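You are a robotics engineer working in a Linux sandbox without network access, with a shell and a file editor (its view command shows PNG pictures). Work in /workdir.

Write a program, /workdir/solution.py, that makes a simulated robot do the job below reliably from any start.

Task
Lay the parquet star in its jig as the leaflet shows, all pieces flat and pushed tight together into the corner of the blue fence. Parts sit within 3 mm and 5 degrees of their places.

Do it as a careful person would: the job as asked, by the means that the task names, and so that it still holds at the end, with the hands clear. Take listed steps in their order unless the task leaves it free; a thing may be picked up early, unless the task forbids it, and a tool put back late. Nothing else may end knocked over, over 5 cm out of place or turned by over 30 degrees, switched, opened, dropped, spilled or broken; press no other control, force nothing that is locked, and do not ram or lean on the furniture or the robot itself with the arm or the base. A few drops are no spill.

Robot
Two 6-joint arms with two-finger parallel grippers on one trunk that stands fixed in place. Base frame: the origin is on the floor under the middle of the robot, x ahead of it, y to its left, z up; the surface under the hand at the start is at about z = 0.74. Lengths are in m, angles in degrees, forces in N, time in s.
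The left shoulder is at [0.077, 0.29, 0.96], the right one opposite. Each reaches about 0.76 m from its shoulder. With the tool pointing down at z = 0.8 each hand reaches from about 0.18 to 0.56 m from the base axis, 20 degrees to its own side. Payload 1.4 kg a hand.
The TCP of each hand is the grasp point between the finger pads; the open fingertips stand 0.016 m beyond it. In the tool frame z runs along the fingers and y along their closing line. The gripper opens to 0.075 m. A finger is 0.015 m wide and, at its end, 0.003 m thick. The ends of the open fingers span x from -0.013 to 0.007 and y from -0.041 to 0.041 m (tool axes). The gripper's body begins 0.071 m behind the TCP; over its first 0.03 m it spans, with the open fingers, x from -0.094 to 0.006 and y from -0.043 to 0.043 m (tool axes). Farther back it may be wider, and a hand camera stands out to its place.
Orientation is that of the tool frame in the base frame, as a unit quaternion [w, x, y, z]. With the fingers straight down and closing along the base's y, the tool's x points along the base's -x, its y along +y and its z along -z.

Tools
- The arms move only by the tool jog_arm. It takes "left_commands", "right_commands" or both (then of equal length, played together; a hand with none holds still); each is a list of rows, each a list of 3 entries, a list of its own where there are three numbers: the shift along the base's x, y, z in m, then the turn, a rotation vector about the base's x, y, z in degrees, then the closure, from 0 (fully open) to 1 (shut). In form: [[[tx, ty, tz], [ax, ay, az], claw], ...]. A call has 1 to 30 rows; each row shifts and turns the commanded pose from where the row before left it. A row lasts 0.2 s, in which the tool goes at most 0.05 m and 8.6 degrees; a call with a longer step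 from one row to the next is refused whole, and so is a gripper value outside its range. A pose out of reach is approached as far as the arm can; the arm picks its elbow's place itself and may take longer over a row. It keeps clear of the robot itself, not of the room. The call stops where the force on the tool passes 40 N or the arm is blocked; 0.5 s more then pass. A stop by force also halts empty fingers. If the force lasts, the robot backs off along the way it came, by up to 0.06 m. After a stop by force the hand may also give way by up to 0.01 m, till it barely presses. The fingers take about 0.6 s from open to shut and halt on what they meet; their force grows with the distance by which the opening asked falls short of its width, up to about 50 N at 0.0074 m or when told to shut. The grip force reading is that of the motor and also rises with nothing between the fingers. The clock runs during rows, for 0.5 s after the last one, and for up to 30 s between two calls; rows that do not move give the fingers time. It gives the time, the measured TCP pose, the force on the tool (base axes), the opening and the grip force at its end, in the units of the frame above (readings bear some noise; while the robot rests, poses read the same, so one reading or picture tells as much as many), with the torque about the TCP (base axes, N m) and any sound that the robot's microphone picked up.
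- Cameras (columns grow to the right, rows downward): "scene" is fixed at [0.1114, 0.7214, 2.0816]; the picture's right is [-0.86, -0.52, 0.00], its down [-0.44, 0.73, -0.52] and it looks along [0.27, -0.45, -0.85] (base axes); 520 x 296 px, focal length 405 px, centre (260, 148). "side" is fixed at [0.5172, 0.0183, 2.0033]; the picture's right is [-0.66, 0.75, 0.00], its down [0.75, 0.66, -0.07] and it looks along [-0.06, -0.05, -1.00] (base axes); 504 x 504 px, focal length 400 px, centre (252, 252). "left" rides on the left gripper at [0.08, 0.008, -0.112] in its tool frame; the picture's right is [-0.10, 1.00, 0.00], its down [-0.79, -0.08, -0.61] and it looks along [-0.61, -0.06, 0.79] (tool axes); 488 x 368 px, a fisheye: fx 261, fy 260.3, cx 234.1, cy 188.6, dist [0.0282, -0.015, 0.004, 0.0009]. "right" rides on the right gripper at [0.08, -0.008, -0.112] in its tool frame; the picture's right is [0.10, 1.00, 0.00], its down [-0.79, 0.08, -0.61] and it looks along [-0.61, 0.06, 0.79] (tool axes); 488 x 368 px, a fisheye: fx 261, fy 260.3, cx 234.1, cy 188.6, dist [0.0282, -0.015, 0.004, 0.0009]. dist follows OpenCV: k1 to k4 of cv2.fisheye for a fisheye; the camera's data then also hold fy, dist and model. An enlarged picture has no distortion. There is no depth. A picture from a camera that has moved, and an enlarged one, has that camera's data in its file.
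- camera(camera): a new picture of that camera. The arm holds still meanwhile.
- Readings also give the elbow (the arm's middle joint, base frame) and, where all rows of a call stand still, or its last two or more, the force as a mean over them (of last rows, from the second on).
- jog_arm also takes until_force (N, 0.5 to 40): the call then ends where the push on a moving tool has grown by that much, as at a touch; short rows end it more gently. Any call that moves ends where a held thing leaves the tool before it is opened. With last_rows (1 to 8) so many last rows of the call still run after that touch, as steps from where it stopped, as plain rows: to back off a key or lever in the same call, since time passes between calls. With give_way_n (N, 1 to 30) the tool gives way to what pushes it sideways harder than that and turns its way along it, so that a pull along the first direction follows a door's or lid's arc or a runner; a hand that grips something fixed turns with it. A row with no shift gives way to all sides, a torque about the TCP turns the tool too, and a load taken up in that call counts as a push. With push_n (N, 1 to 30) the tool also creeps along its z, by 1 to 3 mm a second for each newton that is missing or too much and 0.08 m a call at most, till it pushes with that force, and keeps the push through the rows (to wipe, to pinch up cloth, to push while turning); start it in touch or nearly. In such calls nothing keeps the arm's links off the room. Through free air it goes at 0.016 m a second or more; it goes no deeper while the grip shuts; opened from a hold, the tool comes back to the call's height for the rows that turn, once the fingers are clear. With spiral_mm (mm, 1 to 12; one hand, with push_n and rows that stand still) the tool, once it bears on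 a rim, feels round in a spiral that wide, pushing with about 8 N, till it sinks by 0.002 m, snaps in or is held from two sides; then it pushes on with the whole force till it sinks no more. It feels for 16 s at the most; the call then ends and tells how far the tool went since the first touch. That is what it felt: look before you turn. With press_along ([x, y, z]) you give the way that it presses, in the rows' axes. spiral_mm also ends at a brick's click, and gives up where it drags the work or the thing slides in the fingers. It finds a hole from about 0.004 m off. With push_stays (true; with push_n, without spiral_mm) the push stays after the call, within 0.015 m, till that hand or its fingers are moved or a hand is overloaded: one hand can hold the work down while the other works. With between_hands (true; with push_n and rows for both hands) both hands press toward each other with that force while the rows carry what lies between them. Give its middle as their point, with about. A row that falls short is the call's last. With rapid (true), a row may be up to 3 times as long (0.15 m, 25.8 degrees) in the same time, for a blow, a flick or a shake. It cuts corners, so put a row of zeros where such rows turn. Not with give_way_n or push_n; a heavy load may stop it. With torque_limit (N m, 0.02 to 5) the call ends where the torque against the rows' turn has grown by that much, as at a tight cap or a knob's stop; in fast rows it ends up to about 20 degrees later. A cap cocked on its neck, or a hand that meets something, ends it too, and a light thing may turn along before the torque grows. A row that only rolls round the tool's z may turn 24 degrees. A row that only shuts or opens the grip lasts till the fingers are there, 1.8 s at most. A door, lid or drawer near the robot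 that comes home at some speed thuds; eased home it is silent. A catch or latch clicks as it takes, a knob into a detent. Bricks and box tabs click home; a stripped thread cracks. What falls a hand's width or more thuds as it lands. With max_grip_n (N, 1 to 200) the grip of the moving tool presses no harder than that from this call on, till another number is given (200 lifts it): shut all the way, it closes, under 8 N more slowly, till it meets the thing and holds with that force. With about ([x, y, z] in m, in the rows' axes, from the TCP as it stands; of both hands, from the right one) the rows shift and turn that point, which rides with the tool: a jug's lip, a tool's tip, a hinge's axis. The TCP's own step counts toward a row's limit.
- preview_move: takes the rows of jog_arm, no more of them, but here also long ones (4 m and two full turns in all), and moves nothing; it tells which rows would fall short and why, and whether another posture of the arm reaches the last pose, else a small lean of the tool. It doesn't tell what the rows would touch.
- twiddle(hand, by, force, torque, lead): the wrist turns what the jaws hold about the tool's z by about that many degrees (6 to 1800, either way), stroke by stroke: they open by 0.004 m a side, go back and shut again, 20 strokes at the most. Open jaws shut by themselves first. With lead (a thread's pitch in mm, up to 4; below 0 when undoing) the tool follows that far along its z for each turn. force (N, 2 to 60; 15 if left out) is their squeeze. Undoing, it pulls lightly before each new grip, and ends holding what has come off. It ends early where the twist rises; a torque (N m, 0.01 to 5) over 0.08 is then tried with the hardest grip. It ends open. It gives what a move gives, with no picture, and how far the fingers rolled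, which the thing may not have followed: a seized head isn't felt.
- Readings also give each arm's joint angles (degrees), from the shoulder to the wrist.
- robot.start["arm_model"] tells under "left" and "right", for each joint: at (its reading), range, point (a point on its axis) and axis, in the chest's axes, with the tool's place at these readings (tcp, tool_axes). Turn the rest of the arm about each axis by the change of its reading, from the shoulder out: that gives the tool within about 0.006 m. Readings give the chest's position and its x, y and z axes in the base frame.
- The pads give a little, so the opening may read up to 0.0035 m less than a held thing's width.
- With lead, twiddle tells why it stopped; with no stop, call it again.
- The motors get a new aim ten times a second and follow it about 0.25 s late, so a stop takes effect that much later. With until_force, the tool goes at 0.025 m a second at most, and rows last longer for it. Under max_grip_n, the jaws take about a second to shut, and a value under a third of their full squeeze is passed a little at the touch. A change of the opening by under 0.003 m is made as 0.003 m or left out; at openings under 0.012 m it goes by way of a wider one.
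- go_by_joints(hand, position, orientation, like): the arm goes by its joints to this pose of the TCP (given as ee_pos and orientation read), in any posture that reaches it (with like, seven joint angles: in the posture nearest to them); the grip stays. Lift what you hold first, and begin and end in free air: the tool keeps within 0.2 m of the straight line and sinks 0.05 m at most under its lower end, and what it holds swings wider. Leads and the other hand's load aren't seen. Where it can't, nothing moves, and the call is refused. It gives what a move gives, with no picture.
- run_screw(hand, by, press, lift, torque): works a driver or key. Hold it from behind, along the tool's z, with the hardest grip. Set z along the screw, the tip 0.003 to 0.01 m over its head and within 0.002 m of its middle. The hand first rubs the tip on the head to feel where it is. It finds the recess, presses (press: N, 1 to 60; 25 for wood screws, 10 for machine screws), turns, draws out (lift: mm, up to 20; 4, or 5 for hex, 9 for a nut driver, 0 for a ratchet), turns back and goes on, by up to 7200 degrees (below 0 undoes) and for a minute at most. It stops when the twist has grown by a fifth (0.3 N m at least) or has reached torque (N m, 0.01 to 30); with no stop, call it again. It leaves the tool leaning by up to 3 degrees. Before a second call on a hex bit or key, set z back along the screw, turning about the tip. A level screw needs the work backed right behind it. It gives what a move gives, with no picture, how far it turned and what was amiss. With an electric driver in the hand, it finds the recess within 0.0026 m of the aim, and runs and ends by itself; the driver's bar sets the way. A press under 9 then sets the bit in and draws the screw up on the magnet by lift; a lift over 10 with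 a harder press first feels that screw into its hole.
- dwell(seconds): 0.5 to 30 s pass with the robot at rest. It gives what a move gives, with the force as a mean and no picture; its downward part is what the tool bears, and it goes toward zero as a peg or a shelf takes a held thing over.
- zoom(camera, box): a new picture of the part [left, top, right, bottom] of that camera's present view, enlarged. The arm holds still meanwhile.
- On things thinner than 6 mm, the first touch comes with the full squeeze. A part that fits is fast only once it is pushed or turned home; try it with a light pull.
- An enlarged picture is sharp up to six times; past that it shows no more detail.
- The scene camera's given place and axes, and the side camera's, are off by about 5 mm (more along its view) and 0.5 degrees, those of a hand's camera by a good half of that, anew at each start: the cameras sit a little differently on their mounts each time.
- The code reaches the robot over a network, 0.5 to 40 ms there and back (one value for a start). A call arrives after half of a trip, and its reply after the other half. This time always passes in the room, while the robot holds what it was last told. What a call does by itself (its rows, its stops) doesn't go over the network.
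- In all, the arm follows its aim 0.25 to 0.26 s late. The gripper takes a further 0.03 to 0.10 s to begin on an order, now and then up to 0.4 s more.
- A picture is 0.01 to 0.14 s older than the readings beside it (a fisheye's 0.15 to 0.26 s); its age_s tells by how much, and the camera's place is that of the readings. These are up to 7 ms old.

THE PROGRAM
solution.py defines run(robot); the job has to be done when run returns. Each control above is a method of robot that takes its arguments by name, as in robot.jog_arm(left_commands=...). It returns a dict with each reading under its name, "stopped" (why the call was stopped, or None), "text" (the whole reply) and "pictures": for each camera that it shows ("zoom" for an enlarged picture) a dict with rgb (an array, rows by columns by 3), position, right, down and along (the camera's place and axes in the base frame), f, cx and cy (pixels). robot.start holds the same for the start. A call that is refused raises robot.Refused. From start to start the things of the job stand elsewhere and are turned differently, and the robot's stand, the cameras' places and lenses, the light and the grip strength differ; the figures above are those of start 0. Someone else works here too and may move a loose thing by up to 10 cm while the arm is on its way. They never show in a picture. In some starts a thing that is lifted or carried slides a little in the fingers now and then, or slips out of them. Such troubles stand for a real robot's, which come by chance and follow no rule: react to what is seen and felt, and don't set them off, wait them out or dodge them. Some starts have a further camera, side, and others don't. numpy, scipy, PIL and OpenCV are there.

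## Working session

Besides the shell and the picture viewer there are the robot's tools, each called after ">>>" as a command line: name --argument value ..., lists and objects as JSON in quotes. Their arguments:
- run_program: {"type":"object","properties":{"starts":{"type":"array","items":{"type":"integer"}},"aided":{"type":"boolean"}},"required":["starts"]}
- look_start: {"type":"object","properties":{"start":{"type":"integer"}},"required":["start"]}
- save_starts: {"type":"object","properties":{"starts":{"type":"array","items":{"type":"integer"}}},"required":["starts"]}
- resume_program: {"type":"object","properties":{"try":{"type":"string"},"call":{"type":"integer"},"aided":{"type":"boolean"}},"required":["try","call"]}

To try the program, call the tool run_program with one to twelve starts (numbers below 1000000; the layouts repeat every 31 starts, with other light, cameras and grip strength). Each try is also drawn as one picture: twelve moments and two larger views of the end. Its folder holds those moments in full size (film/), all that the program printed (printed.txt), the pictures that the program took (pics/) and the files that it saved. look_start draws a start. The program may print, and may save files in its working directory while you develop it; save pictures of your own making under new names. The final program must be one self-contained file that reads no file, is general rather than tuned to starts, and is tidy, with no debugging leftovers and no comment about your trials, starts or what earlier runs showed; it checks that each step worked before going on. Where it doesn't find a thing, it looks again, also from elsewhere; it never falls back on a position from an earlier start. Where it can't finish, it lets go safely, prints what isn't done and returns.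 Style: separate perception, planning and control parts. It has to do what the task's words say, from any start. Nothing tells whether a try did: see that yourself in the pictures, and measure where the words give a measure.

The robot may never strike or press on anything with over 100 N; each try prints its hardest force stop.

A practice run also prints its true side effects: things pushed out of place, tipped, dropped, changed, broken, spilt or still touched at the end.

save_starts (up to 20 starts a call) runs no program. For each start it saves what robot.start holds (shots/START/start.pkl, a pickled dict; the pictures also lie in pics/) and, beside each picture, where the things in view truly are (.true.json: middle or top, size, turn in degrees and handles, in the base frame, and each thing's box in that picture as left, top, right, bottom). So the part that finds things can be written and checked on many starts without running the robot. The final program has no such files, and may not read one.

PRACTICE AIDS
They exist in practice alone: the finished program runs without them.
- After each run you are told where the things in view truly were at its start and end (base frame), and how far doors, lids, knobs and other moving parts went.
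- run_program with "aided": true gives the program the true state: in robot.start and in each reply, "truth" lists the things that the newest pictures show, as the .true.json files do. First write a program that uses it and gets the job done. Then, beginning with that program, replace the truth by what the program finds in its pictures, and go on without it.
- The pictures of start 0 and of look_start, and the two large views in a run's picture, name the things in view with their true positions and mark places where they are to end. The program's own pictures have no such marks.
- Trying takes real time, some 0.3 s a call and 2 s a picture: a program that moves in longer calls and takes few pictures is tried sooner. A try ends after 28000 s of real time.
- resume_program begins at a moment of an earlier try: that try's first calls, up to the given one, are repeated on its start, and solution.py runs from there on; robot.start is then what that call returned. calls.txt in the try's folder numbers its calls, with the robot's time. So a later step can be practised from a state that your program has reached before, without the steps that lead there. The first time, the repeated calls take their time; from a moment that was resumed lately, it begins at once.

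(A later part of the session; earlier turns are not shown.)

```bash
cd /workdir; cat src/d_world.py
```

```text
from c_vision import *

# ======================================================================================
# Perception: the estimate of where the arms and the things truly are
# ======================================================================================

# Per arm: joint offsets and gains, sag under load, the tool's length, camera mount, shoulder
# mount, passing joint errors, and the noise of one picture's pose.
OFFSETS, GAINS, SAG, STRETCH, MOUNT, BASE, PASSING, JITTER = (
    slice(a, b) for a, b in itertools.pairwise((0, 6, 12, 15, 16, 22, 28, 34, 40)))
ARM_SPREAD = np.r_[[2 * DEG] * 6, [0.01] * 6, 0.02, 0.02, 0.06, 5 * MM, [3 * MM] * 3, [0.3 * DEG] * 3,
                   [8 * MM] * 3, [0.3 * DEG] * 3, [0.15 * DEG] * 3, [0.3 * DEG] * 3, [0.5 * MM] * 3, [0.1 * DEG] * 3]
USUAL_JOINTS = np.array([0, 20, 90, 60, 90, 0]) * DEG
UNSURE = np.array([10 * MM, 10 * MM, 10 * DEG])
# The pieces are sought all over the table, the fence's corner in the part that lies before the robot.
TABLE_AREA = np.array([(0.12, -0.76), (0.92, 0.76)])
JIG_AREA_MIDDLE, JIG_AREA_REACH = np.array([0.61, 0.1, 0]), 0.22
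CLEAR_SCORE, SURE_SCORE, FAINT_SCORE, FAIR_SCORE = 0.8, 0.62, 0.5, 0.45
LEAST_ELEVATION = 24 * DEG


def joint_errors(joints, parameters):
    """By how much the joints truly stand beyond their readings."""
    _, lift, elbow, bend, _, _ = np.moveaxis(joints, -1, 0)
    levers = np.sin(np.stack([lift, lift + elbow - ELBOW_STRAIGHT, lift + elbow + bend], -1)) * (0.85, 0.5, 0.16)
    errors = parameters[..., OFFSETS] + parameters[..., PASSING] + parameters[..., GAINS] * (joints - USUAL_JOINTS)
    errors[..., 1:4] += parameters[..., SAG] * np.cumsum(levers[..., ::-1], -1)[..., ::-1]
    return errors


def mountings(hand, parameters):
    """The errors of an arm's frames at its two ends."""
    return (frame(shoulder(hand)) @ nudge(parameters[..., BASE]) @ frame(-shoulder(hand)),
            frame(parameters[..., STRETCH] * (0, 0, 1)))


def true_tool(hand, joints, parameters):
    base, end = mountings(hand, parameters)
    return base @ forward(hand, joints + joint_errors(joints, parameters)) @ end


def camera_on_hand(view, mount, opening):
    """The error of a hand camera's mount and its covariance, from the fingers' outline."""
    lines = [along((line + (0, opening / 2, 0)) * (1, side, 1), 2 * MM) for line in FINGER_OUTLINE for side in (1, -1)]
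    points, tangents, legs = map(np.concatenate, zip(*lines))
    edges = Edges(points, tangents, np.where(legs < 3 * MM, 3.0, 0.4), np.zeros(len(legs), int))

    def model(state):
        return inverse(mount @ nudge(state))[..., None, :, :]

    shifts = [np.r_[x, y, 0, 0, 0, 0] * MM for x in range(-8, 9) for y in range(-8, 9)]
    start = max(shifts, key=lambda shift: edges.support(view, model(shift)) @ edges.weights)
    return fit_edges(view, edges, model, np.zeros(6), np.diag(ARM_SPREAD[MOUNT] ** 2), (4, 3, 2), start)


class Thing:
    """The jig or a piece. Its pose is part of the world's state.

    Pictures hardly show whether a strip stands on its edge, so `on_edge` tells if that is known otherwise.
    """

    def __init__(self, world, shape):
        self.world, self.shape = world, shape
        self.index = len(world.state) + np.arange(3)
        self.level = TABLE
        self.present = True
        self.in_hand = False
        self.score = 0.0
        self.sightings = 0
        self.misses = 0.0
        self.searches = 0
        self.seen_at = -1
        self.on_edge = False if shape is STRIP else None
        self.seen_to = []

    def sighted(self, score):
        self.score, self.seen_at, self.misses, self.searches = score, self.world.pictures, 0.0, 0
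        self.sightings += 1

    @property
    def pose(self):
        return self.world.state[self.index]

    @property
    def frame(self):
        return lying(self.pose, self.level)

    @property
    def outline(self):
        return placed(self.shape.outline, self.pose)

    @property
    def top(self):
        return raised(self.outline, self.level + THICKNESS)


@dataclass
class Load:
    """A piece in a hand, with its frame in that of the tool and the posture at which it was taken."""
    piece: Thing
    grasp: np.ndarray
    origin: np.ndarray
    score: float = 0.0

    @property
    def corners(self):
        return apply(self.grasp, self.piece.shape.corners)


class Leaflet:
    """The leaflet behind the jig, which the hands must not touch. It shows as a bright plate."""

    def __init__(self):
        self.places = np.array(list(itertools.product(np.arange(70, 141, 7) * MM, np.arange(-200, 1, 7) * MM,
                                                      np.arange(-12, 13, 2.4) * DEG)))
        self.evidence = -1e-3 * length(self.places - self.places.mean(0))
        lower_rim = np.array([(-1, 0.4), (-1, 0), (1, 0), (1, 0.4)]) * (LEAFLET_WIDTH / 2, LEAFLET_HEIGHT)
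        rim, tangents, _ = along(lower_rim, 0.022)
        inward = tangents[:, ::-1] * (-5 * MM, 5 * MM)
        across, up = np.vstack([rim + inward, rim - inward]).T
        self.probes = np.c_[up * np.cos(LEAFLET_SLOPE), across, 5 * MM + up * np.sin(LEAFLET_SLOPE)]

    def watch(self, view, jig):
        local = apply(inverse(view.camera) @ lying(compose(jig.pose, self.places), TABLE), self.probes)
        seen = view.shows(local.reshape(-1, 3)).reshape(len(local), 2, -1).all(1)
        inner, outer = view.sample(view.pixels(local))[..., 0].reshape(len(local), 2, -1).swapaxes(0, 1)
        self.evidence += (np.tanh((inner - np.maximum(outer, -0.1)) / 0.25) * seen).sum(1)

    def outline(self, jig):
        pose = compose(jig.pose, self.places[self.evidence.argmax()])
        return placed(box(-10 * MM, 0.2, -LEAFLET_WIDTH / 2 - 4 * MM, LEAFLET_WIDTH / 2 + 4 * MM), pose)

    def planes(self, jig):
        outline = self.outline(jig)
        face = np.r_[normals(outline)[3] * np.sin(LEAFLET_SLOPE), np.cos(LEAFLET_SLOPE)]
        slope = np.r_[face, -face @ raised(outline[0], TABLE + 5 * MM)]
        return np.vstack([prism_planes(outline, 0, TABLE + LEAFLET_HEIGHT), slope])


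class World:
    """One Kalman filter over both arms' errors and the poses of all things found so far."""

    def __init__(self, start):
        self.state = np.zeros(2 * len(ARM_SPREAD))
        self.covariance = np.diag(np.tile(ARM_SPREAD, 2) ** 2)
        self.arms = dict(zip(HANDS, np.arange(len(self.state)).reshape(2, -1)))
        self.mounts, self.last_joints, self.white, self.spots = {}, {}, {}, []
        self.jig, self.leaflet, self.pieces, self.pictures = None, Leaflet(), [], 0
        self.rng, self.surprised, self.mishaps = np.random.default_rng(0), False, []
        for hand in HANDS:
            tool = read_tool(start, hand)
            self.mounts[hand] = inverse(tool) @ View(start["pictures"][hand]).reported
            self.last_joints[hand] = backward(hand, tool)

    # ---- the arms

    def tool(self, hand, reading):
        """Where the tool truly is when it reads as this frame."""
        return true_tool(hand, backward(hand, reading), self.state[self.arms[hand]])

    def joints_for(self, hand, tools):
        """The joint readings at which the tool truly is at these frames."""
        parameters = self.state[self.arms[hand]]
        base, end = mountings(hand, parameters)
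        wanted = backward(hand, inverse(base) @ tools @ inverse(end))
        return wanted - joint_errors(wanted - joint_errors(wanted, parameters), parameters)

    def camera(self, hand, joints, parameters):
        return (true_tool(hand, joints, parameters) @ self.mounts[hand]
                @ nudge(parameters[..., MOUNT] + parameters[..., JITTER]))

    def calibrate_mount(self, hand, view, opening):
        self.restart(self.arms[hand][MOUNT], *camera_on_hand(view, self.mounts[hand], opening))

    def restart(self, index, mean, covariance):
        self.state[index] = mean
        self.covariance[index], self.covariance[:, index] = 0, 0
        self.covariance[np.ix_(index, index)] = covariance

    def arm_moved(self, hand, joints):
        """Lets the passing errors of the last picture fade with the way that the arm has gone."""
        index = self.arms[hand][PASSING]
        kept = 0.9 * np.exp(-np.linalg.norm(joints - self.last_joints[hand]) / 0.6)
        self.state[index] *= kept
        self.covariance[index] *= kept
        self.covariance[:, index] *= kept
        self.covariance[index, index] += (1 - kept**2) * ARM_SPREAD[PASSING] ** 2
        self.restart(self.arms[hand][JITTER], 0, np.diag(ARM_SPREAD[JITTER] ** 2))
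        self.last_joints[hand] = joints

    # ---- the things

    @property
    def things(self):
        return [thing for thing in [self.jig, *self.pieces] if thing and thing.present]

    @property
    def work_area(self):
        """A polygon that lies on the table for certain, as it spans what has been seen lying there."""
        return cv2.convexHull(np.float32(self.spots))[:, 0].astype(float)

    def note_area(self):
        self.spots += [corner for piece in self.pieces if piece.present for corner in piece.outline]
        self.spots += list(placed(BOARD_OUTLINE, self.jig.pose))

    def level_at(self, point):
        return BOARD if self.jig and outside(point, placed(BOARD_OUTLINE, self.jig.pose)) < 0 else TABLE

    def prisms(self, but=None):
        """The outlines and heights of all that lies about; a lost piece counts till it has been sought."""
        return ([(placed(BOARD_OUTLINE, self.jig.pose), BOARD)]
                + [(placed(fence, self.jig.pose), BOARD + FENCE_HEIGHT) for fence in FENCES]
                + [(piece.outline, piece.level + THICKNESS) for piece in self.pieces
                   if piece is not but and (piece.present or (self.is_missing(piece) and not piece.searches))])

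    def ground(self, points, but):
        return np.max([np.where(outside(points, outline) < 0, top, TABLE) for outline, top in self.prisms(but)], 0)

    def count(self, shape):
        return sum(piece.shape is shape and (piece.present or piece.in_hand) for piece in self.pieces)

    def is_missing(self, piece):
        """Whether a piece that was known for sure has gone, with no other found in its stead."""
        gone = not (piece.present or piece.in_hand)
        return gone and piece.sightings > 1 and self.count(piece.shape) < PIECES_PER_SHAPE

    def can_lie(self, shape, pose):
        """Whether the jig leaves room for a piece to lie flat at a pose."""
        parts = [BOARD_OUTLINE] if self.level_at(pose[:2]) == TABLE else FENCES
        return least_gap(placed(shape.outline, pose), [placed(part, self.jig.pose) for part in parts]) > -8 * MM

    def rests_level(self, piece):
        return self.level_at(piece.pose[:2]) == piece.level and self.can_lie(piece.shape, piece.pose)

    def add(self, shape):
        thing = Thing(self, shape)
        self.state, self.covariance = np.pad(self.state, (0, 3)), np.pad(self.covariance, (0, 3))
        if shape is JIG:
            self.jig = thing
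        else:
            self.pieces.append(thing)
        return thing

    def put(self, thing, pose, spread=UNSURE):
        """Notes that a thing now lies about here."""
        self.restart(thing.index, pose, np.diag(spread**2))
        thing.level = TABLE if thing is self.jig else self.level_at(pose[:2])
        thing.present, thing.in_hand = True, False

    def loosen(self, thing, spread):
        self.covariance[thing.index, thing.index] += spread**2

    def find_held(self, view, shape, grasp):
        """Where in the tool's frame a view shows the piece that was gripped at `grasp`, and how well.

        A top that is seen edge-on, or a strip that has swung, would borrow the support of other edges,
        so these count less.
        """
        def model(state):
            return (inverse(view.mount) @ nudge(state) @ grasp)[..., None, :, :]

        def merit(states):
            frames = model(states)[:, 0]
            eye_heights = inverse(frames)[:, 2, 3] - shape.height
            swings = abs(states[:, 4]) * (shape is STRIP)
            return edges.rate(view, frames) * np.clip(0.4 + eye_heights / (30 * MM), 0, 1) - swings / (35 * DEG)

        edges = Edges.visible(view, [shape], model(np.zeros(6)))
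        if len(edges.points) < 10:
            return grasp, 0.0
        spread = np.array([5 * MM, 0.7 * MM, 5 * MM, 1 * DEG, 6 * DEG, 1 * DEG])
        tries = np.array([(x, 0, z, 0, swing, 0) for x, z in itertools.product(np.arange(-2, 2.1, 0.4), repeat=2)
                          for swing in (-1, 0, 1)])
        start = spread * tries[np.argmax(merit(spread * tries) - 0.03 * length(tries))]
        state, _ = fit_edges(view, edges, model, np.zeros(6), np.diag(spread**2), (5, 4, 3), start)
        return nudge(state) @ grasp, merit(state[None])[0]

    def solids(self, view, but=None):
        return [thing.shape.planes @ inverse(thing.frame) @ view.camera for thing in self.things if thing is not but]

    def appraise(self, view, thing):
        return appraise(view, thing.shape, inverse(view.camera) @ thing.frame, self.solids(view, but=thing))

    # ---- taking in a picture

    def observe(self, hand, view, reading, opening, load=None):
        """Updates the arm's errors, its load and the things in view from one picture of its camera."""
        joints = backward(hand, reading)
        self.arm_moved(hand, joints)
        self.pictures += 1
        parameters = self.state[self.arms[hand]]
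        view.camera = self.camera(hand, joints, parameters)
        view.mount = self.mounts[hand] @ nudge(parameters[MOUNT])
        view.blockers = gripper_planes(opening) @ view.mount
        if load:
            grasp, load.score = self.find_held(view, load.piece.shape, load.grasp)
            load.grasp = grasp if load.score > FAIR_SCORE else load.grasp
            planes = (load.piece.shape.planes - (0, 0, 0, 3 * MM)) @ inverse(load.grasp) @ view.mount
            view.blockers = np.concatenate([view.blockers, planes])
        self.balance_colours(hand, view)
        if self.jig is None and not self.discover_jig(hand, view):
            return
        self.judge(hand, view, self.register(hand, view, joints))
        self.drop_doubles()
        if not load:
            self.discover_pieces(hand, view)

    def register(self, hand, view, joints):
        """Fits the estimate to a view and gives the share in view and the score of each thing.

        Where the camera's place is vague or the fit poor, it is tried from several guesses.
        """
        mean, covariance, fleeting = self.state, self.covariance, self.arms[hand][np.r_[PASSING, JITTER]]
        things = self.nearby(view)
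        vague = min((self.doubt(hand, thing)[:2].max() for thing in things), default=0) > 9 * MM
        fits = []
        for attempt in range(20 if vague else 5):
            self.covariance = covariance.copy()
            self.covariance[fleeting, fleeting] *= 25 if attempt and not vague else 1
            if attempt:
                self.state = self.rng.multivariate_normal(mean, self.covariance, method="eigh")
< truncated lines 322-457 >
...nly the one that was known first or shows better."""
        for older, newer in itertools.combinations(self.pieces, 2):
            close = older.present and newer.present and length(older.pose[:2] - newer.pose[:2]) < 0.1
            if close and gap(older.outline, newer.outline) < -18 * MM:
                if older.shape is newer.shape and older.seen_at >= newer.seen_at:
                    newer.present = False
                elif older.seen_at == newer.seen_at == self.pictures:
                    min(older, newer, key=lambda piece: piece.score).present = False

    def follow(self, hand, view, piece, score):
        """Moves a piece to a pose close by that fits the view clearly better; gives its score."""
        pose = self.search(view, piece.shape, piece.pose, piece.level, 16 * MM, 20 * DEG)
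        if pose is not None:
            solids = self.solids(view, but=piece)
            fit = fit_piece if piece.level == TABLE or piece.sightings < 5 else refine_pose
            pose = fit(view, piece.shape, pose, piece.level, solids)
            share, better = appraise(view, piece.shape, inverse(view.camera) @ lying(pose, piece.level), solids)
            if share > 0.4 and better > max(score + 0.08, FAINT_SCORE):
                self.put_by(hand, piece, pose, UNSURE / 4)
                return better
        return score

    def discover_faint(self, hand, view):
        """Searches a view again for what is lacking, on less evidence; but not for strips, as shade would pass."""
        lacking = [shape for shape in PIECE_SHAPES if shape is not STRIP and self.count(shape) < PIECES_PER_SHAPE]
        if self.jig and lacking:
            self.discover_pieces(hand, view, lacking, FAINT_SCORE)

    def discover_pieces(self, hand, view, shapes=PIECE_SHAPES, least_score=SURE_SCORE):
        """Searches the part of the view that no known thing explains for pieces."""
        eye, board = view.camera[:2, 3], placed(BOARD_OUTLINE, self.jig.pose)
        low, high = np.maximum(eye - 0.36, TABLE_AREA[0]), np.minimum(eye + 0.36, TABLE_AREA[1])
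        for level in (TABLE, BOARD):
            if level == BOARD:
                low, high = np.maximum(low, board.min(0) - 0.04), np.minimum(high, board.max(0) + 0.04)
            if (high - low).min() < 0.06:
                continue
            plan = PlanView(view, low, high, level + THICKNESS)
            free = (outside(plan.grid, board) < 0) == (level == BOARD)
            sight = view.camera[:3, 3] - raised(plan.grid, level + THICKNESS)
            free &= length(sight) < np.minimum(0.45, sight[..., 2] / np.sin(LEAST_ELEVATION))
            for piece in self.pieces:
                if piece.present:
                    free &= outside(plan.grid, piece.outline) > 2 * MM
            for shape in shapes:
                self.discover(hand, view, plan, free, shape, level, least_score)

    def taken(self, level):
        """The outlines within which no further piece can lie at this level."""
        fixed = [BOARD_OUTLINE] if level == TABLE else FENCES
        loose = [piece.outline for piece in self.pieces if piece.present]
        return [placed(part, self.jig.pose) for part in fixed] + loose

    def discover(self, hand, view, plan, free, shape, level, least_score):
        places = plan.likely_places(shape, free)
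        if not places.any():
            return
        yaws, taken = np.arange(0, shape.period, min(6 * DEG, 6 * MM / shape.radius)), self.taken(level)
        candidates = []
        for pose in itertools.islice(plan.best_poses(
                shape, places, yaws, lambda poses: least_gap(placed(shape.outline, poses), taken) < -12 * MM), 8):
            pose = fit_piece(view, shape, pose, level, self.solids(view))
            share, score = appraise(view, shape, inverse(view.camera) @ lying(pose, level), self.solids(view))
            if share > 0.7 and score > least_score and (level == BOARD or self.on_table(view, shape, pose)):
                candidates.append((score, pose))
        for score, pose in sorted(candidates, key=lambda candidate: -candidate[0]):
            if least_gap(placed(shape.outline, pose), self.taken(level)) > -7 * MM and self.may_turn_up(shape, pose):
                piece = self.identify(shape, pose)
                self.put_by(hand, piece, pose, UNSURE / 3)
                piece.sighted(score)

    def may_turn_up(self, shape, pose):
        """Whether a piece of this shape is missing, or may have been moved to pose from close by."""
        kin = [piece for piece in self.pieces if piece.shape is shape and piece.present and piece.sightings > 1]
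        return len(kin) < PIECES_PER_SHAPE or any(
            piece.level == TABLE and piece.seen_at < self.pictures and length(piece.pose[:2] - pose[:2]) < 0.13
            for piece in kin)

    def on_table(self, view, shape, pose):
        """Whether a pose is in the work area, or the ground that shows round it is mostly the table's."""
        if self.spots and outside(pose[:2], self.work_area) < 0:
            return True
        ring = view.local(raised(placed(along(closed(inset(shape.outline, -12 * MM)), 8 * MM)[0], pose), TABLE))
        ring = ring[view.shows(ring, self.solids(view) + [shape.planes @ inverse(lying(pose, TABLE)) @ view.camera])]
        if len(ring) < 8:
            return True
        colours = view.sample(view.pixels(ring))
        return np.mean((colours[:, 0] > -0.55) & (length(colours[:, 1:]) < 0.35)) > 0.62

    def identify(self, shape, pose):
        """The piece that has turned up at pose: the nearest that was lost or is unsure, or else a new one."""
        def astray(piece):
            spread = np.sqrt(self.covariance[piece.index[:2], piece.index[:2]].max())
            within_doubt = length(piece.pose[:2] - pose[:2]) < 4.5 * spread
            return not piece.present or (piece.seen_at < self.pictures and within_doubt)

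        kin = [piece for piece in self.pieces if piece.shape is shape and not piece.in_hand and astray(piece)]
        return min(kin, key=lambda piece: length(piece.pose[:2] - pose[:2])) if kin else self.add(shape)


# ======================================================================================
# Perception: pieces that stand, lean or lie on others
# ======================================================================================

STRAY_STEPS = np.array([7, 6, 5, 4, 3, 2.2, 1.6, 1.2]) * MM
FLAT_BONUS = 0.055
TABLE_STRICTNESS = np.float32([2, 0.6, 0.6])
MIDDLE = np.array([0, 0, THICKNESS / 2])


def stands(frames):
    """Whether pieces at these frames stand on an edge."""
    return abs(frames[..., 2, 2]) < 0.5


@dataclass
class Stray:
    """Where a piece seems to rest, how well it shows there, and whether that is flat on table or board."""
    frame: np.ndarray
    rate: float
    flat: bool

    @property
    def middle(self):
        return apply(self.frame, MIDDLE[None])[0]

    @property
    def standing(self):
        return stands(self.frame)


class StraySearch:
    """Looks for a piece, turned any way, in several views at once. Its frames are those of the piece's middle."""

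    def __init__(self, world, views, piece, centre, reach):
        self.world, self.piece, self.centre, self.reach = world, piece, centre, reach
        margin = reach + piece.shape.radius + 0.04
        self.plans = [PlanView(view, centre - margin, centre + margin, BOARD + THICKNESS / 2) for view in views]
        self.evidence, self.covers = zip(*map(self.unexplained, self.plans))
        self.grains = [self.own_grain(plan) for plan in self.plans]
        ground = world.ground(self.plans[0].grid, piece)
        self.ground, self.props = (morph(ground, np.ones((3, 3))).ravel() for morph in (cv2.erode, cv2.dilate))
        self.points = piece.shape.edge_points[::2] - MIDDLE
        self.tangents, self.weights = piece.shape.edge_tangents[::2], piece.shape.edge_weights[::2]
        self.faces = piece.shape.planes[0] @ frame(MIDDLE)
        self.on_face = abs(self.points @ self.faces[:, :3].T + self.faces[:, 3]) < 0.01 * MM
        self.skin = np.vstack([raised(piece.shape.core, z) for z in (-6 * MM, 6 * MM)])

    def unexplained(self, plan):
        """How much each pixel looks like the piece and unlike what is known to be there, and the
        height below which another piece hides everything there."""
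        board = plan.silhouette(placed(BOARD_OUTLINE, self.world.jig.pose), BOARD, BOARD)
        expected, cover = likeness(plan.colours * TABLE_STRICTNESS, np.zeros(3), SHADE) * ~board, np.zeros(board.shape)
        for other in self.world.pieces:
            if other.present and other is not self.piece:
                top = other.level + THICKNESS
                covered = plan.silhouette(other.outline, other.level, top)
                like_other = likeness(plan.colours[covered], other.shape.colour, SHADE)
                expected[covered] = np.maximum(expected[covered], like_other)
                cover[plan.silhouette(other.outline, top, top)] = top - 3 * MM
                board &= ~covered
        expected[board] = likeness(plan.colours[board], BOARD_COLOUR, SHADE)
        evidence = likeness(plan.colours, self.piece.shape.colour, SHADE) * (1 - 0.7 * expected) * plan.seen
        return np.float32(evidence), cover.ravel()

    def own_grain(self, plan):
        """A plan's edges. For a strip, those of fence and leaflet count less, as the shade by them looks like one."""
        jig = self.world.jig
        known = plan.silhouette(self.world.leaflet.outline(jig), TABLE, BOARD)
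        for fence in FENCES:
            known |= plan.silhouette(placed(inset(fence, -3 * MM), jig.pose), TABLE, BOARD + FENCE_HEIGHT)
        return plan.grain * np.float32(1 - 0.6 * (self.piece.shape is STRIP) * known.reshape(-1, 1))

    def settle(self, frames):
        """Lets frames down onto whatever lies under them."""
        points = apply(frames, self.points)
        frames[:, 2, 3] += (self.ground[self.plans[0].index(points[..., :2])] - points[..., 2]).max(1)
        return frames

    def lay_flat(self, frames):
        poses = flat_pose(frames)
        on_board = outside(poses[:, :2], placed(BOARD_OUTLINE, self.world.jig.pose)) < 0
        return lying(poses, np.where(on_board, BOARD, TABLE) + THICKNESS / 2)

    def support(self, frames):
        """How well the views bear out the piece's edges, and its colour, at each frame."""
        points, skin = apply(frames, self.points), apply(frames, self.skin)
        ahead = apply(frames, self.points + MM * self.tangents)
        edges, colour, shown = np.zeros((3, len(frames)))
        for plan, evidence, grain, cover in zip(self.plans, self.evidence, self.grains, self.covers):
            here = plan.shadow(points)
            run, at, inner = plan.shadow(ahead) - here, plan.index(here), plan.index(plan.shadow(skin))
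            facing = np.float32(inverse(frames) @ np.r_[plan.eye, 1] @ self.faces.T > 0) @ self.on_face.T
            weights = np.interp(facing, (0, 1, 2), (0, 1, 0.4)) * self.weights * (0.1 + (points[..., 2] > cover[at]))
            edges -= np.average((grain[at] * direction(2 * bearing(run))).sum(-1), 1, weights)
            colour += np.average(evidence.ravel()[inner], 1, 0.1 + (skin[..., 2] > cover[inner]))
            shown += plan.seen.ravel()[inner].mean(1)
        return np.array([edges, colour]) / (0.6 * shown + 0.4 * len(self.plans))

    def implausibility(self, frames):
        """A cost for frames that are buried, balance on an edge, gainsay the fingers, or were seen to in vain."""
        index = self.plans[0].index
        skin, props = apply(frames, self.skin), self.props[index(apply(frames, self.points)[..., :2])]
        buried = (self.ground[index(skin[..., :2])] > skin[..., 2]).mean(1)
        lean = np.arccos(np.minimum(-frames[:, 2, :3] @ self.faces[:, :3].T, 1).max(1))
        cost = 3 * buried + 0.07 * np.minimum(lean / (10 * DEG), 1) * (np.ptp(props, axis=1) == 0)
        if self.piece.on_edge is not None:
            cost += 0.3 * (stands(frames) != self.piece.on_edge)
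        for outline in self.piece.seen_to:
            cost += 0.08 * (outside(frames[:, :2, 3], outline) < 10 * MM)
        return cost + np.maximum(length(frames[:, :2, 3] - self.centre) - self.reach, 0) / 0.05

    def rate(self, frames):
        edges, colour = self.support(frames)
        return edges + colour + np.minimum(colour - 0.55, 0) - self.implausibility(frames)

    def guesses(self, count):
        """Random frames, most of them where the views agree on the piece's colour."""
        rng, grid = self.world.rng, self.plans[0].grid.reshape(-1, 2)
        above = raised(grid, self.ground + 15 * MM)
        places = [plan.index(plan.shadow(above)) for plan in self.plans]
        colour = sum(cv2.GaussianBlur(evidence, (0, 0), 3).ravel()[at] for evidence, at in zip(self.evidence, places))
        odds = (colour / (0.5 + sum(plan.seen.ravel()[at] for plan, at in zip(self.plans, places)))) ** 6 + 1e-12
        odds *= length(grid - self.centre) < self.reach
        odds[outside(grid, self.world.leaflet.outline(self.world.jig)) < 0] *= 1e-6
        yaw, spin = rng.uniform(0, 2 * np.pi, (2, count))
        spin = rng.normal(0, 3 * DEG, count) + np.pi * (spin > np.pi) if self.piece.shape is STRIP else spin
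        lean = np.clip(rng.uniform(-15, 110, count), 0, 90) * DEG
        middles = above[rng.choice(len(odds), count, p=odds / odds.sum())]
        return frame(middles, turn(2, yaw) @ turn(0, lean) @ turn(2, spin))

    def climb(self, frames, rest):
        """The best frame near these, and its rate; rest(frames) puts them on the ground."""
        rng, frames = self.world.rng, rest(frames)
        rates, levers = self.rate(frames), np.r_[1, 1, 1, np.hypot(*abs(self.points).max(0)[[[1, 2, 0], [2, 0, 1]]])]
        for count, step in zip(2 ** np.arange(len(STRAY_STEPS), 0, -1), STRAY_STEPS):
            jiggles = step * rng.normal(0, 1, (count, 2048 // count, 6)) * rng.random((count, 2048 // count, 1))
            jiggles[:, 0] = 0
            tries = rest((frames[np.argsort(-rates)[:count], None] @ nudge(jiggles / levers)).reshape(-1, 4, 4))
            rates = self.rate(tries).reshape(count, -1)
            frames, rates = tries.reshape(count, -1, 4, 4)[np.arange(count), rates.argmax(1)], rates.max(1)
        return frames[rates.argmax()], rates.max()

    def best(self):
        """The likeliest way that the piece rests; it counts as flat unless another way shows clearly better."""
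        free, free_rate = self.climb(self.guesses(5000), self.settle)
        flat, flat_rate = self.climb(np.concatenate([self.guesses(2000), [free, self.piece.frame]]), self.lay_flat)
        if flat_rate + FLAT_BONUS > free_rate and self.world.can_lie(self.piece.shape, flat_pose(flat)):
            return Stray(flat @ frame(-MIDDLE), flat_rate, True)
        return Stray(free @ frame(-MIDDLE), free_rate, False)
```

```bash
cd /workdir; sed -n 318,460p src/d_world.py
```

```text
            self.covariance = covariance.copy()
            self.covariance[fleeting, fleeting] *= 25 if attempt and not vague else 1
            if attempt:
                self.state = self.rng.multivariate_normal(mean, self.covariance, method="eigh")
            if attempt > 9:
                self.state = max(fits, key=lambda fit: fit[0])[1] + 0.4 * (self.state - mean)
            view.camera = self.camera(hand, joints, self.state[self.arms[hand]])
            matches, self.state = self.match(hand, view, things), mean
            self.align(hand, view, joints, matches, (9, 7, 5, 4, 3, 2) if vague else (5, 4, 3, 2))
            verdicts = {thing: self.appraise(view, thing) for thing in things}
            weights = [share * (3 if thing is self.jig else 1) + 1e-6 for thing, (share, _) in verdicts.items()]
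            quality = np.average([score for _, score in verdicts.values()], weights=weights) if things else 1
            fits.append((quality + 0.03 * (attempt == 0), self.state, self.covariance, view.camera, verdicts))
            if quality > SURE_SCORE and not vague:
                break
        self.surprised = max(fits, key=lambda fit: fit[0]) is not fits[0]
        quality, self.state, self.covariance, view.camera, verdicts = max(fits, key=lambda fit: fit[0])
        if quality > FAIR_SCORE:
            return verdicts
        self.state, self.covariance, view.camera = mean, covariance, self.camera(hand, joints, mean[self.arms[hand]])
        return {thing: self.appraise(view, thing) for thing in things}

    def balance_colours(self, hand, view):
        """Shifts a view's colours so that the bare table is zero."""
        grid = np.stack(np.meshgrid(np.arange(0.27, 0.72, 0.008), np.arange(-0.6, 0.6, 0.008)), -1).reshape(-1, 2)
        for thing in self.things:
            grid = grid[outside(grid, placed(BOARD_OUTLINE, thing.pose) if thing is self.jig else thing.outline) > 0.02]
        local = view.local(raised(grid, TABLE))
        local = local[view.shows(local) & (length(local) < 0.55)]
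        if len(local) > 250 or hand not in self.white:
            colours = view.sample(view.pixels(local))
            greyest = colours[colours[:, 1:].sum(1) <= np.percentile(colours[:, 1:].sum(1), 60)]
            white = np.median(greyest, 0)
            self.white[hand] = 0.5 * (white + self.white.get(hand, white))
        view.colours = view.colours - self.white[hand]

    def search(self, view, shape, pose, level, reach, swing):
        """The best fit of a shape within reach and swing of a pose, if there is any."""
        margin = reach + shape.radius + 8 * MM
        plan = PlanView(view, pose[:2] - margin, pose[:2] + margin, level + shape.height)
        step = min(4 * DEG, 4 * MM / shape.radius)
        yaws = pose[2] + step * np.arange(-round(swing / step), round(swing / step) + 1)
        allowed = length(plan.grid - pose[:2]) < reach
        if reach > 40 * MM:
            allowed[::2] = allowed[:, ::2] = False
        fits = plan.best_poses(shape, allowed, yaws, lambda poses: 0.2 * (length(poses[:, :2] - pose[:2]) / reach) ** 2)
        return next(fits, None)

    def discover_jig(self, hand, view):
        pose = self.search(view, JIG, JIG_AREA_MIDDLE, TABLE, JIG_AREA_REACH, 8 * DEG)
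        if pose is None:
            return False
        refined = lying(refine_pose(view, JIG, pose, TABLE, []), TABLE)
        if appraise(view, JIG, inverse(view.camera) @ refined, [])[1] < 0.3:
            return False
        self.put_by(hand, self.add(JIG), pose, 2 * UNSURE)
        return True

    def apparent_shift(self, hand, thing):
        """How a thing seems to shift for a hand's camera with each of that arm's errors."""
        index = self.arms[hand]
        varied = self.state[index] + 1e-6 * np.eye(len(index) + 1, len(index))
        cameras = self.camera(hand, self.last_joints[hand], varied)
        seen = flat_pose(cameras[-1] @ inverse(cameras) @ thing.frame)
        return wrap(seen[:-1] - seen[-1]).T / 1e-6

    def doubt(self, hand, thing):
        """The spread of a thing's pose as a hand's camera will see it."""
        index, slope = np.r_[self.arms[hand], thing.index], np.c_[self.apparent_shift(hand, thing), np.eye(3)]
        return np.sqrt(np.diag(slope @ self.covariance[np.ix_(index, index)] @ slope.T))

    def put_by(self, hand, thing, pose, spread):
        """Notes where a hand has seen or left a thing; the pose shares that arm's errors."""
        self.put(thing, pose, spread)
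        slope = -self.apparent_shift(hand, thing)
        shared = slope @ self.covariance[self.arms[hand]]
        own = np.diag(spread**2) + shared[:, self.arms[hand]] @ slope.T
        self.covariance[thing.index], self.covariance[:, thing.index] = shared, shared.T
        self.covariance[np.ix_(thing.index, thing.index)] = own

    def nearby(self, view):
        """The things that are near enough to a view's camera, and in its picture, to be measured."""
        cores = {thing: view.local(apply(thing.frame, raised(thing.shape.core, thing.shape.height)))
                 for thing in self.things}
        return [thing for thing, core in cores.items() if length(core).min() < 0.48 and view.shows(core).mean() > 0.25]

    def match(self, hand, view, things):
        """For each of these things, the pose near the expected one at which it shows."""
        matches = {}
        for thing in things:
            spread = self.doubt(hand, thing)
            pose = self.search(view, thing.shape, thing.pose, thing.level, min(4 * MM + 3 * spread[:2].max(), 0.08),
                               min(2 * DEG + 2.5 * spread[2], 30 * DEG))
            if pose is not None:
                matches[thing] = pose
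        return matches

    def align(self, hand, view, joints, matches, reaches):
        """The Kalman update, from the edges of the matched things."""
        if not matches:
            return
        arm, things = self.arms[hand], list(matches)
        index = np.concatenate([arm] + [thing.index for thing in things])
        levels, shapes = [thing.level for thing in things], [thing.shape for thing in things]

        def model(state):
            poses = state[..., len(arm):].reshape(state.shape[:-1] + (-1, 3))
            return inverse(self.camera(hand, joints, state[..., :len(arm)]))[..., None, :, :] @ lying(poses, levels)

        mean, covariance = self.state[index], self.covariance[np.ix_(index, index)]
        guide = inverse(view.camera) @ lying(list(matches.values()), levels)
        edges = Edges.visible(view, shapes, guide)
        rough, _ = fit_edges(view, edges, model, mean, covariance, (60, 30, 12), guide=guide)
        edges = Edges.visible(view, shapes, model(rough))
        state, narrowed = fit_edges(view, edges, model, mean, covariance, reaches, rough)
        gain = np.linalg.solve(covariance, self.covariance[index]).T
        self.state = self.state + gain @ (state - mean)
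        self.covariance = self.covariance - gain @ (covariance - narrowed) @ gain.T
        self.covariance = (self.covariance + self.covariance.T) / 2
        view.camera = self.camera(hand, joints, self.state[arm])

    def judge(self, hand, view, verdicts):
        """Notes which things the view bears out, follows those that have shifted, drops those gone."""
        for thing, (share, score) in verdicts.items():
            ends_unsure = thing.shape is STRIP and thing.level == TABLE
            if thing is not self.jig and share > 0.5 and (ends_unsure or score < max(SURE_SCORE, thing.score - 0.15)):
                score = self.follow(hand, view, thing, score)
            if thing is not self.jig and not self.rests_level(thing):
                thing.present = False
            elif share > 0.3 and score > FAIR_SCORE:
                thing.sighted(score)
            elif share > 0.6 and thing is not self.jig:
                sight = view.camera[:3, 3] - thing.frame[:3, 3]
                plain_view = length(sight) < 0.36 and sight[2] > 0.72 * length(sight)
                doubtful = thing.sightings < 2
                thing.misses += (1 if plain_view else 0.4 * doubtful) * (1 if score < 0.3 or doubtful else 0.5)
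                thing.present = thing.misses < 1

    def drop_doubles(self):
        """Where two pieces seem to lie in one place, there is only the one that was known first or shows better."""
        for older, newer in itertools.combinations(self.pieces, 2):
            close = older.present and newer.present and length(older.pose[:2] - newer.pose[:2]) < 0.1
            if close and gap(older.outline, newer.outline) < -18 * MM:
```

```bash
cd /workdir; cat src/g_control.py; cat src/b_robot.py
```

```text
from f_plan import *

# ======================================================================================
# Control: moving an arm, gripping, putting down and pushing
# ======================================================================================

ROWS_PER_CALL = 30
# The most that a row may shift, turn and straighten the arm. If a nearly straight arm bends fast,
# its fingertips stray far from their readings.
ROW_LIMITS = np.array([49 * MM, 8.5, 0.05])
BLOCKED = 6 * MM


class Arm:
    """Moves one arm so that its tool truly follows postures, as far as the world knows its errors."""

    def __init__(self, robot, world, hand):
        self.robot, self.world, self.hand = robot, world, hand
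        self.take(robot.start)
        self.aim, self.asked, self.load = self.reading, self.opening, None
        self.posture, self.aim_known = self.present_posture(), True

    def take(self, reply):
        self.reading, self.opening = read_tool(reply, self.hand), reply[self.hand + "_gripper_width"]

    @property
    def tool(self):
        return self.world.tool(self.hand, self.reading)

    @property
    def lag(self):
        """How far the fingertips are from where they were sent."""
        return fingertips(self.tool) - self.posture[:3]

    def present_posture(self):
        return upright_posture(self.tool)

    def play(self, postures, rest=1):
        """Sends the tool through postures, a row each, and tells whether it got to the end."""
        closure, rows = float(np.clip(1 - self.asked / MAX_OPENING, 0, 1)), []
        if len(postures):
            self.posture = postures[-1]
            for aim in forward(self.hand, within_limits(self.world.joints_for(self.hand, tool_frame(postures)))):
                shift, spin = aim[:3, 3] - self.aim[:3, 3], rotation_vector(aim[:3, :3] @ self.aim[:3, :3].T) / DEG
                bending = abs(straightness(self.hand, aim) - straightness(self.hand, self.aim))
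                parts = 1 + int(max((length(shift), length(spin), bending) / ROW_LIMITS))
                rows += [[(shift / parts).tolist(), (spin / parts).tolist(), closure]] * parts
                self.aim = aim
        rows += [[[0, 0, 0], [0, 0, 0], closure]] * rest
        for first in range(0, len(rows), ROWS_PER_CALL):
            reply = self.robot.jog_arm(**{self.hand + "_commands": rows[first:first + ROWS_PER_CALL]})
            self.take(reply)
            if reply["stopped"]:
                self.recover()
                return False
        return True

    def recover(self):
        """After a stop the robot aims at where the tool has come to rest."""
        self.take(self.robot.dwell(seconds=1))
        self.aim, self.posture, self.aim_known = self.reading, self.present_posture(), False

    def straight(self, goal, stride=9 * MM, rest=1):
        return self.play(line(self.posture, goal, stride), rest)

    def travel(self, goal, opening=None):
        """Rises clear of the pieces and goes to a posture in free air."""
        top = cruising(self.posture, self.load)
        rise = line(self.posture, top, 12 * MM) if top[2] > self.posture[2] + MM else np.zeros((0, 6))
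        if opening is not None and abs(opening - self.asked) > MM:
            if len(rise) and not self.play(rise, 0):
                return False
            rise, self.asked = rise[:0], opening
        if not self.play(np.vstack([rise, route(self.world, self.hand, top, goal, self.load)]), 2):
            return False
        astray = length(self.reading[:3, 3] - self.aim[:3, 3])
        if astray > (9 * MM if self.aim_known else 3 * MM):
            self.aim = self.reading
            self.straight(self.posture, rest=2)
        self.aim_known = True
        return True

    def lower(self, goal):
        """Comes down to a posture and tells whether nothing was in the way."""
        free = self.straight(goal) and self.lag[2] < BLOCKED
        if not free:
            self.world.mishaps.append(goal)
        return free

    def set_opening(self, opening):
        self.asked = opening
        self.play([])

    def look(self, calibrate=False):
        view = View(self.robot.camera(camera=self.hand)["pictures"][self.hand])
        if calibrate:
            self.world.calibrate_mount(self.hand, view, self.opening)
        self.world.observe(self.hand, view, self.reading, self.opening, self.load)
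        return view

    def grip(self, piece):
        """Shuts the fingers and tells whether they met anything; their opening shows which way up a strip is."""
        self.set_opening(0)
        met = self.opening > THICKNESS / 2
        if met and piece.shape is STRIP:
            piece.on_edge = bool(self.opening < (THICKNESS + BORDER) / 2 - MM)
        return met

    def holds(self, shape):
        return -5 * MM < self.opening - GRIP_WIDTH[shape] < 2.5 * MM

    def pick(self, plan):
        """Grips a piece; if that fails, the fingers are open again."""
        if not (self.travel(cruising(plan.posture), plan.opening) and self.lower(plan.posture)):
            return False
        planned = tool_frame(plan.posture)
        slip = (inverse(self.tool) @ planned)[:3, 3] * (1, 0, 1)
        if not (self.grip(plan.piece) and self.holds(plan.piece.shape)):
            self.world.mishaps.append(plan.posture)
            self.set_opening(plan.opening)
            return False
        self.load = Load(plan.piece, frame(slip) @ inverse(planned) @ plan.piece.frame, plan.posture)
        plan.piece.present, plan.piece.in_hand = False, True
        return True

    def put_down(self, goal):
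        """Lowers the load to a pose in the jig's frame, and tells whether it got there."""
        def there():
            pose = compose(self.world.jig.pose, goal)
            return holding(self.load, pose, self.world.level_at(pose[:2]))

        for _ in range(2):
            if not (self.travel(cruising(there(), self.load)) and self.holds(self.load.piece.shape)):
                return False
            self.look()
            if length(there()[:2] - self.posture[:2]) > 1.5 * MM:
                self.straight(cruising(there(), self.load))
            if self.lower(shifted(there(), (0, 0, -MM))):
                return True
        return False

    def put_back(self):
        """Returns the load, if it is still there, to where it was taken."""
        if self.holds(self.load.piece.shape):
            self.travel(cruising(self.load.origin, self.load))
            self.lower(self.load.origin)
        if not self.holds(self.load.piece.shape):
            self.load.piece.on_edge = None
        self.let_go(2 * UNSURE)

    def let_go(self, spread):
        """Opens the fingers a little and notes that the load lies under them."""
        load, self.load = self.load, None
        self.world.put_by(self.hand, load.piece, flat_pose(self.tool @ load.grasp), spread)
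        load.piece.sightings, load.piece.seen_to = 2, []
        self.set_opening(GRIP_WIDTH[load.piece.shape] + 2 * RELEASE)

    def push(self, plan):
        """Makes a push and draws back from the piece; tells whether the fingers got down to it."""
        if not (self.travel(cruising(plan.posture), plan.opening) and self.lower(plan.posture)):
            return False
        way = plan.stroke / max(length(plan.stroke), MM)
        if self.straight(shifted(plan.posture, plan.stroke), 6 * MM):
            back = min(4 * MM - min(self.lag[:2] @ way, 0), length(plan.stroke))
            self.straight(shifted(self.posture, -back * way), rest=0)
        return True

    def drag(self, plan):
        """Draws a piece along by its top; the arm's give sets the force."""
        planned_at = plan.piece.pose
        if not self.travel(cruising(plan.posture), plan.opening):
            return False
        self.look()
        touch = shifted(plan.posture, (plan.piece.pose - planned_at)[:2])
        self.world.mishaps.append(plan.posture)
        depth = np.interp(length(touch[:2] - shoulder(self.hand)[:2]), (0.4, 0.7), (5 * MM, 15 * MM))
        if not (self.straight(cruising(touch)) and self.straight(shifted(touch, (0, 0, -depth)))):
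            return False
        return self.straight(shifted(self.posture, plan.stroke), 6 * MM)

    def rake(self, plan):
        """Like a push, but the fingers come from higher up and go back there."""
        if self.travel(shifted(plan.posture, RISE), 0) and self.lower(plan.posture):
            self.straight(shifted(plan.posture, plan.stroke), 6 * MM)
            self.world.mishaps.append(plan.posture)
        self.straight(shifted(self.posture, RISE))

    def rescue(self, plan, piece, stray):
        """Lifts a stray piece and lets it down elsewhere; gives the frame at which it was left."""
        at = stray.frame
        if self.travel(shifted(plan.posture, RISE), plan.opening) and self.lower(plan.posture):
            self.world.mishaps.append(plan.posture)
            if self.grip(piece) and bool(piece.on_edge) == plan.rolls:
                self.load = Load(piece, inverse(self.tool) @ at, plan.posture)
                at = self.set_down(plan)
            else:
                self.set_opening(plan.opening)
        self.straight(shifted(self.posture, RISE))
        return at

    def set_down(self, plan):
        """Takes a rescued piece to its place and lets it go; gives its frame at that moment."""
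        if self.straight(shifted(plan.posture, RISE / 2)) and self.travel(cruising(plan.goal, self.load)):
            self.lower(plan.goal)
        at, self.load.piece.on_edge, self.load = self.tool @ self.load.grasp, None, None
        self.set_opening(BORDER if plan.rolls else plan.opening)
        if plan.rolls:
            self.straight(retreated(self.posture), 6 * MM)
        return at
from a_geometry import *

# ======================================================================================
# The robot's shape: arm kinematics and the gripper
# ======================================================================================

HANDS = {"left": 1, "right": -1}
SHOULDER_OFFSET, UPPER_ARM, FOREARM, WRIST = 0.02, 0.264, 0.2523, 0.0739
ELBOW_STRAIGHT = 13.76 * DEG
WRIST_TO_TCP = np.array([0.044, 0, 0.1663])
JOINT_LOW = np.array([-120, -80, 30, -83, 8, -112]) * DEG
JOINT_HIGH = np.array([120, 110, 168, 83, 172, 112]) * DEG

# The robot keeps two balls (x, y, z, radius) that ride on each hand off its trunk, a box.
HAND_BALLS = np.array([(-41, 0, -72, 151), (125, 0, -118, 67)]) * MM
TRUNK_CORNER = np.array([0.1, 0.387, 0.81])
TIGHTEST_FOLD = 152 * DEG

MAX_OPENING = 75 * MM
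TIP = 16 * MM
# A finger's sections from the tip back: z, x of its back, x of its camera side, thickness.
FINGER = np.array([(16, -6.5, 6, 2.3), (-11, -27, 6, 7.1), (-50, -58, 6, 24), (-70, -94, 6, 28)]) * MM
# The lines (x, y beyond the pad, z) along which the hand's camera sees a finger's outline.
FINGER_OUTLINE = [np.array(line) * MM for line in ([(5.5, 2.5, 14), (5.5, 7.1, -11), (5.5, 16, -32)],
                                                   [(-7.2, 0, 14), (-19.9, 0, -1), (-42.4, 0, -36)],
                                                   [(5.6, 0, 15), (5.6, 2, 15)])]
# Boxes (x0, x1, y0, y1, z0, z1) round the finger rail, the motor and the camera.
GRIPPER_BOXES = np.array([(-94, 8, -52, 52, -88, -53), (-76, -12, -32, 32, -170, -88),
                          (74, 102, -22, 22, -136, -108)]) * MM


def shoulder(hand):
    return np.array([0.06, 0.3 * HANDS[hand], 0.96])


def forward(hand, joints):
    """The tool frames for these joint angles."""
    side = HANDS[hand]
    swing, lift, elbow, bend, sway, roll = np.moveaxis(joints, -1, 0)
    forearm, pitch = lift + elbow - ELBOW_STRAIGHT, lift + elbow + bend
    out = SHOULDER_OFFSET + UPPER_ARM * np.sin(lift) + FOREARM * np.sin(forearm) + WRIST * np.sin(pitch)
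    up = UPPER_ARM * np.cos(lift) + FOREARM * np.cos(forearm) + WRIST * np.cos(pitch)
    wrist = shoulder(hand) + np.stack([out * np.cos(swing), -side * out * np.sin(swing), up], -1)
    rotation = turn(2, -side * swing) @ turn(1, pitch) @ turn(0, side * (np.pi / 2 - sway)) @ turn(2, -side * roll)
    return frame(wrist + rotation @ WRIST_TO_TCP, rotation)


def backward(hand, tools):
    """The joint angles for these tool frames, elbow up. Out of reach, the elbow is straight."""
    side = HANDS[hand]
    wrist = tools[..., :3, 3] - tools[..., :3, :3] @ WRIST_TO_TCP - shoulder(hand)
    azimuth = bearing(wrist)
    local = turn(2, -azimuth) @ tools[..., :3, :3]
    pitch = np.arctan2(local[..., 0, 2], local[..., 2, 2]) % (2 * np.pi)
    local = turn(1, -pitch) @ local
    sway = np.arctan2(-local[..., 1, 2], local[..., 2, 2])
    roll = np.arctan2(-local[..., 0, 1], local[..., 0, 0])
    out = length(wrist[..., :2]) - SHOULDER_OFFSET - WRIST * np.sin(pitch)
    up = wrist[..., 2] - WRIST * np.cos(pitch)
    fold = np.arccos(np.clip((out**2 + up**2 - UPPER_ARM**2 - FOREARM**2) / (2 * UPPER_ARM * FOREARM), -1, 1))
    lift = np.arctan2(out, up) - np.arctan2(FOREARM * np.sin(fold), UPPER_ARM + FOREARM * np.cos(fold))
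    elbow = fold + ELBOW_STRAIGHT
    return np.stack([-side * azimuth, lift, elbow, pitch - lift - elbow, np.pi / 2 - side * sway, -side * roll], -1)


def joint_room(joints):
    """The angle left to the nearest joint limit; negative if out of reach."""
    return np.minimum(joints - JOINT_LOW, JOINT_HIGH - joints).min(-1)


def arm_room(hand, joints):
    """Like joint_room, but the hand also has to stay off the trunk and its own shoulder."""
    balls = abs(apply(forward(hand, joints), HAND_BALLS[:, :3]))
    off_trunk = (length(np.maximum(balls - TRUNK_CORNER, 0)) - HAND_BALLS[:, 3]).min(-1)
    return np.min([joint_room(joints), off_trunk / FOREARM, TIGHTEST_FOLD + joints[..., 1] - joints[..., 2]], 0)


def straightness(hand, tool):
    """A measure that grows ever faster as the arm comes straight."""
    return -np.log(max(backward(hand, tool)[2], JOINT_LOW[2]) - ELBOW_STRAIGHT)


def within_limits(joints):
    """The nearest joint angles in range; an arm that is too straight is drawn in along itself."""
    fold = np.maximum(JOINT_LOW[2] - joints[..., 2:3], 0)
    return np.clip(joints + fold * (0, -0.5, 1, -0.5, 0, 0), JOINT_LOW, JOINT_HIGH)


def posture(tip, heading, tilt=0.0, roll=0.0):
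    """The fingertips are at tip and point down but for a tilt toward heading. At no roll the
    camera looks along the heading and the fingers close across it."""
    return np.stack(np.broadcast_arrays(*np.moveaxis(np.asarray(tip, float), -1, 0), heading, tilt, roll), -1)


def tool_frame(postures):
    rotation = turn(2, postures[..., 3]) @ turn(1, np.pi - postures[..., 4]) @ turn(2, postures[..., 5])
    return frame(postures[..., :3] - TIP * rotation[..., 2], rotation)


def upright_posture(tool):
    """A tool frame's posture, with no roll wherever the fingers close nearly level."""
    pointing = tool[:3, 2]
    heading = bearing(tool[:3, 1]) - np.pi / 2 if abs(tool[2, 1]) < 0.15 else bearing(pointing)
    tilt = np.arctan2(pointing[:2] @ direction(heading), -pointing[2])
    rest = (turn(2, heading) @ turn(1, np.pi - tilt)).T @ tool[:3, :3]
    return posture(fingertips(tool), heading, tilt, bearing(rest[:, 0]))


def fingertips(tools):
    return tools[..., :3, 3] + TIP * tools[..., :3, 2]


def read_tool(reading, hand):
    w, *axis = reading[hand + "_orientation"]
    size = max(np.linalg.norm(axis), 1e-12)
    return frame(reading[hand + "_ee_pos"], cv2.Rodrigues(np.array(axis) / size * 2 * np.arctan2(size, w))[0])


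def finger_corners(opening):
    """The corners of the fingers' sections in the tool frame, as (finger, section, corner, xyz)."""
    corners = np.array([[(back, 0, z), (front, 0, z), (front, thick, z), (back, FINGER[0, 3], z)]
                        for z, back, front, thick in FINGER])
    corners = corners + np.multiply.outer(opening, (0, 0.5, 0))[..., None, None, :]
    return np.stack([corners, corners * (1, -1, 1)], -4)


def finger_prints(postures, openings, level):
    """Quadrilaterals round what the fingers have below a level, and whether they have any."""
    tools = tool_frame(postures)[..., None, None, :, :]
    tips, roots = np.moveaxis(apply(tools, finger_corners(openings)[..., :2, :, :]), -3, 0)
    share = np.clip((level - tips[..., 2:]) / np.maximum(roots[..., 2:] - tips[..., 2:], MM), 0, 1.6)
    points = np.concatenate([tips, tips + share * (roots - tips)], -2)
    ways = direction(postures[..., 3, None, None] + np.array([45, 135, 225, 315]) * DEG)
    extent = ways @ points[..., :2].swapaxes(-1, -2) - (points[..., None, :, 2] > level + 1e-6)
    corners = np.take_along_axis(points[..., :2], extent.argmax(-1)[..., None], -2)
    return corners + 0.1 * MM * ways, tips[..., 2].min(-1) < level


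def box_points(x0, x1, y0, y1, z0, z1):
    sides = [np.linspace(a, b, 2 + int((b - a) / 0.025)) for a, b in ((x0, x1), (y0, y1), (z0, z1))]
    return np.array([p for p in itertools.product(*sides) if p[0] == x1 or p[1] in (y0, y1) or p[2] == z1])


BODY_POINTS = np.vstack([box_points(*part) for part in GRIPPER_BOXES])
HULL_POINTS = np.vstack([list(itertools.product(*part.reshape(3, 2))) for part in GRIPPER_BOXES]
                        + [finger_corners(MAX_OPENING)[:, 0].reshape(-1, 3)])


def gripper_planes(opening, margin=2 * MM):
    """Six planes round each part of the gripper that hides things from its camera."""
    parts = [prism_planes(box(-0.1, 0.012, -0.075, 0.075), -0.2, -0.062)]
    for side, (near, far) in itertools.product((1, -1), zip(FINGER[:2], FINGER[[1, 3]])):
        slope = (far - near) / (far[0] - near[0])
        back, outer = near[1] - slope[1] * near[0], near[3] - slope[3] * near[0]
        parts.append([(0, 0, 1, -near[0]), (0, 0, -1, far[0]), (1, 0, 0, -near[2]), (0, -side, 0, opening / 2),
                      (-1, 0, slope[1], back), (0, side, -slope[3], -outer - opening / 2)])
    return np.array(parts, float) - (0, 0, 0, margin)
```

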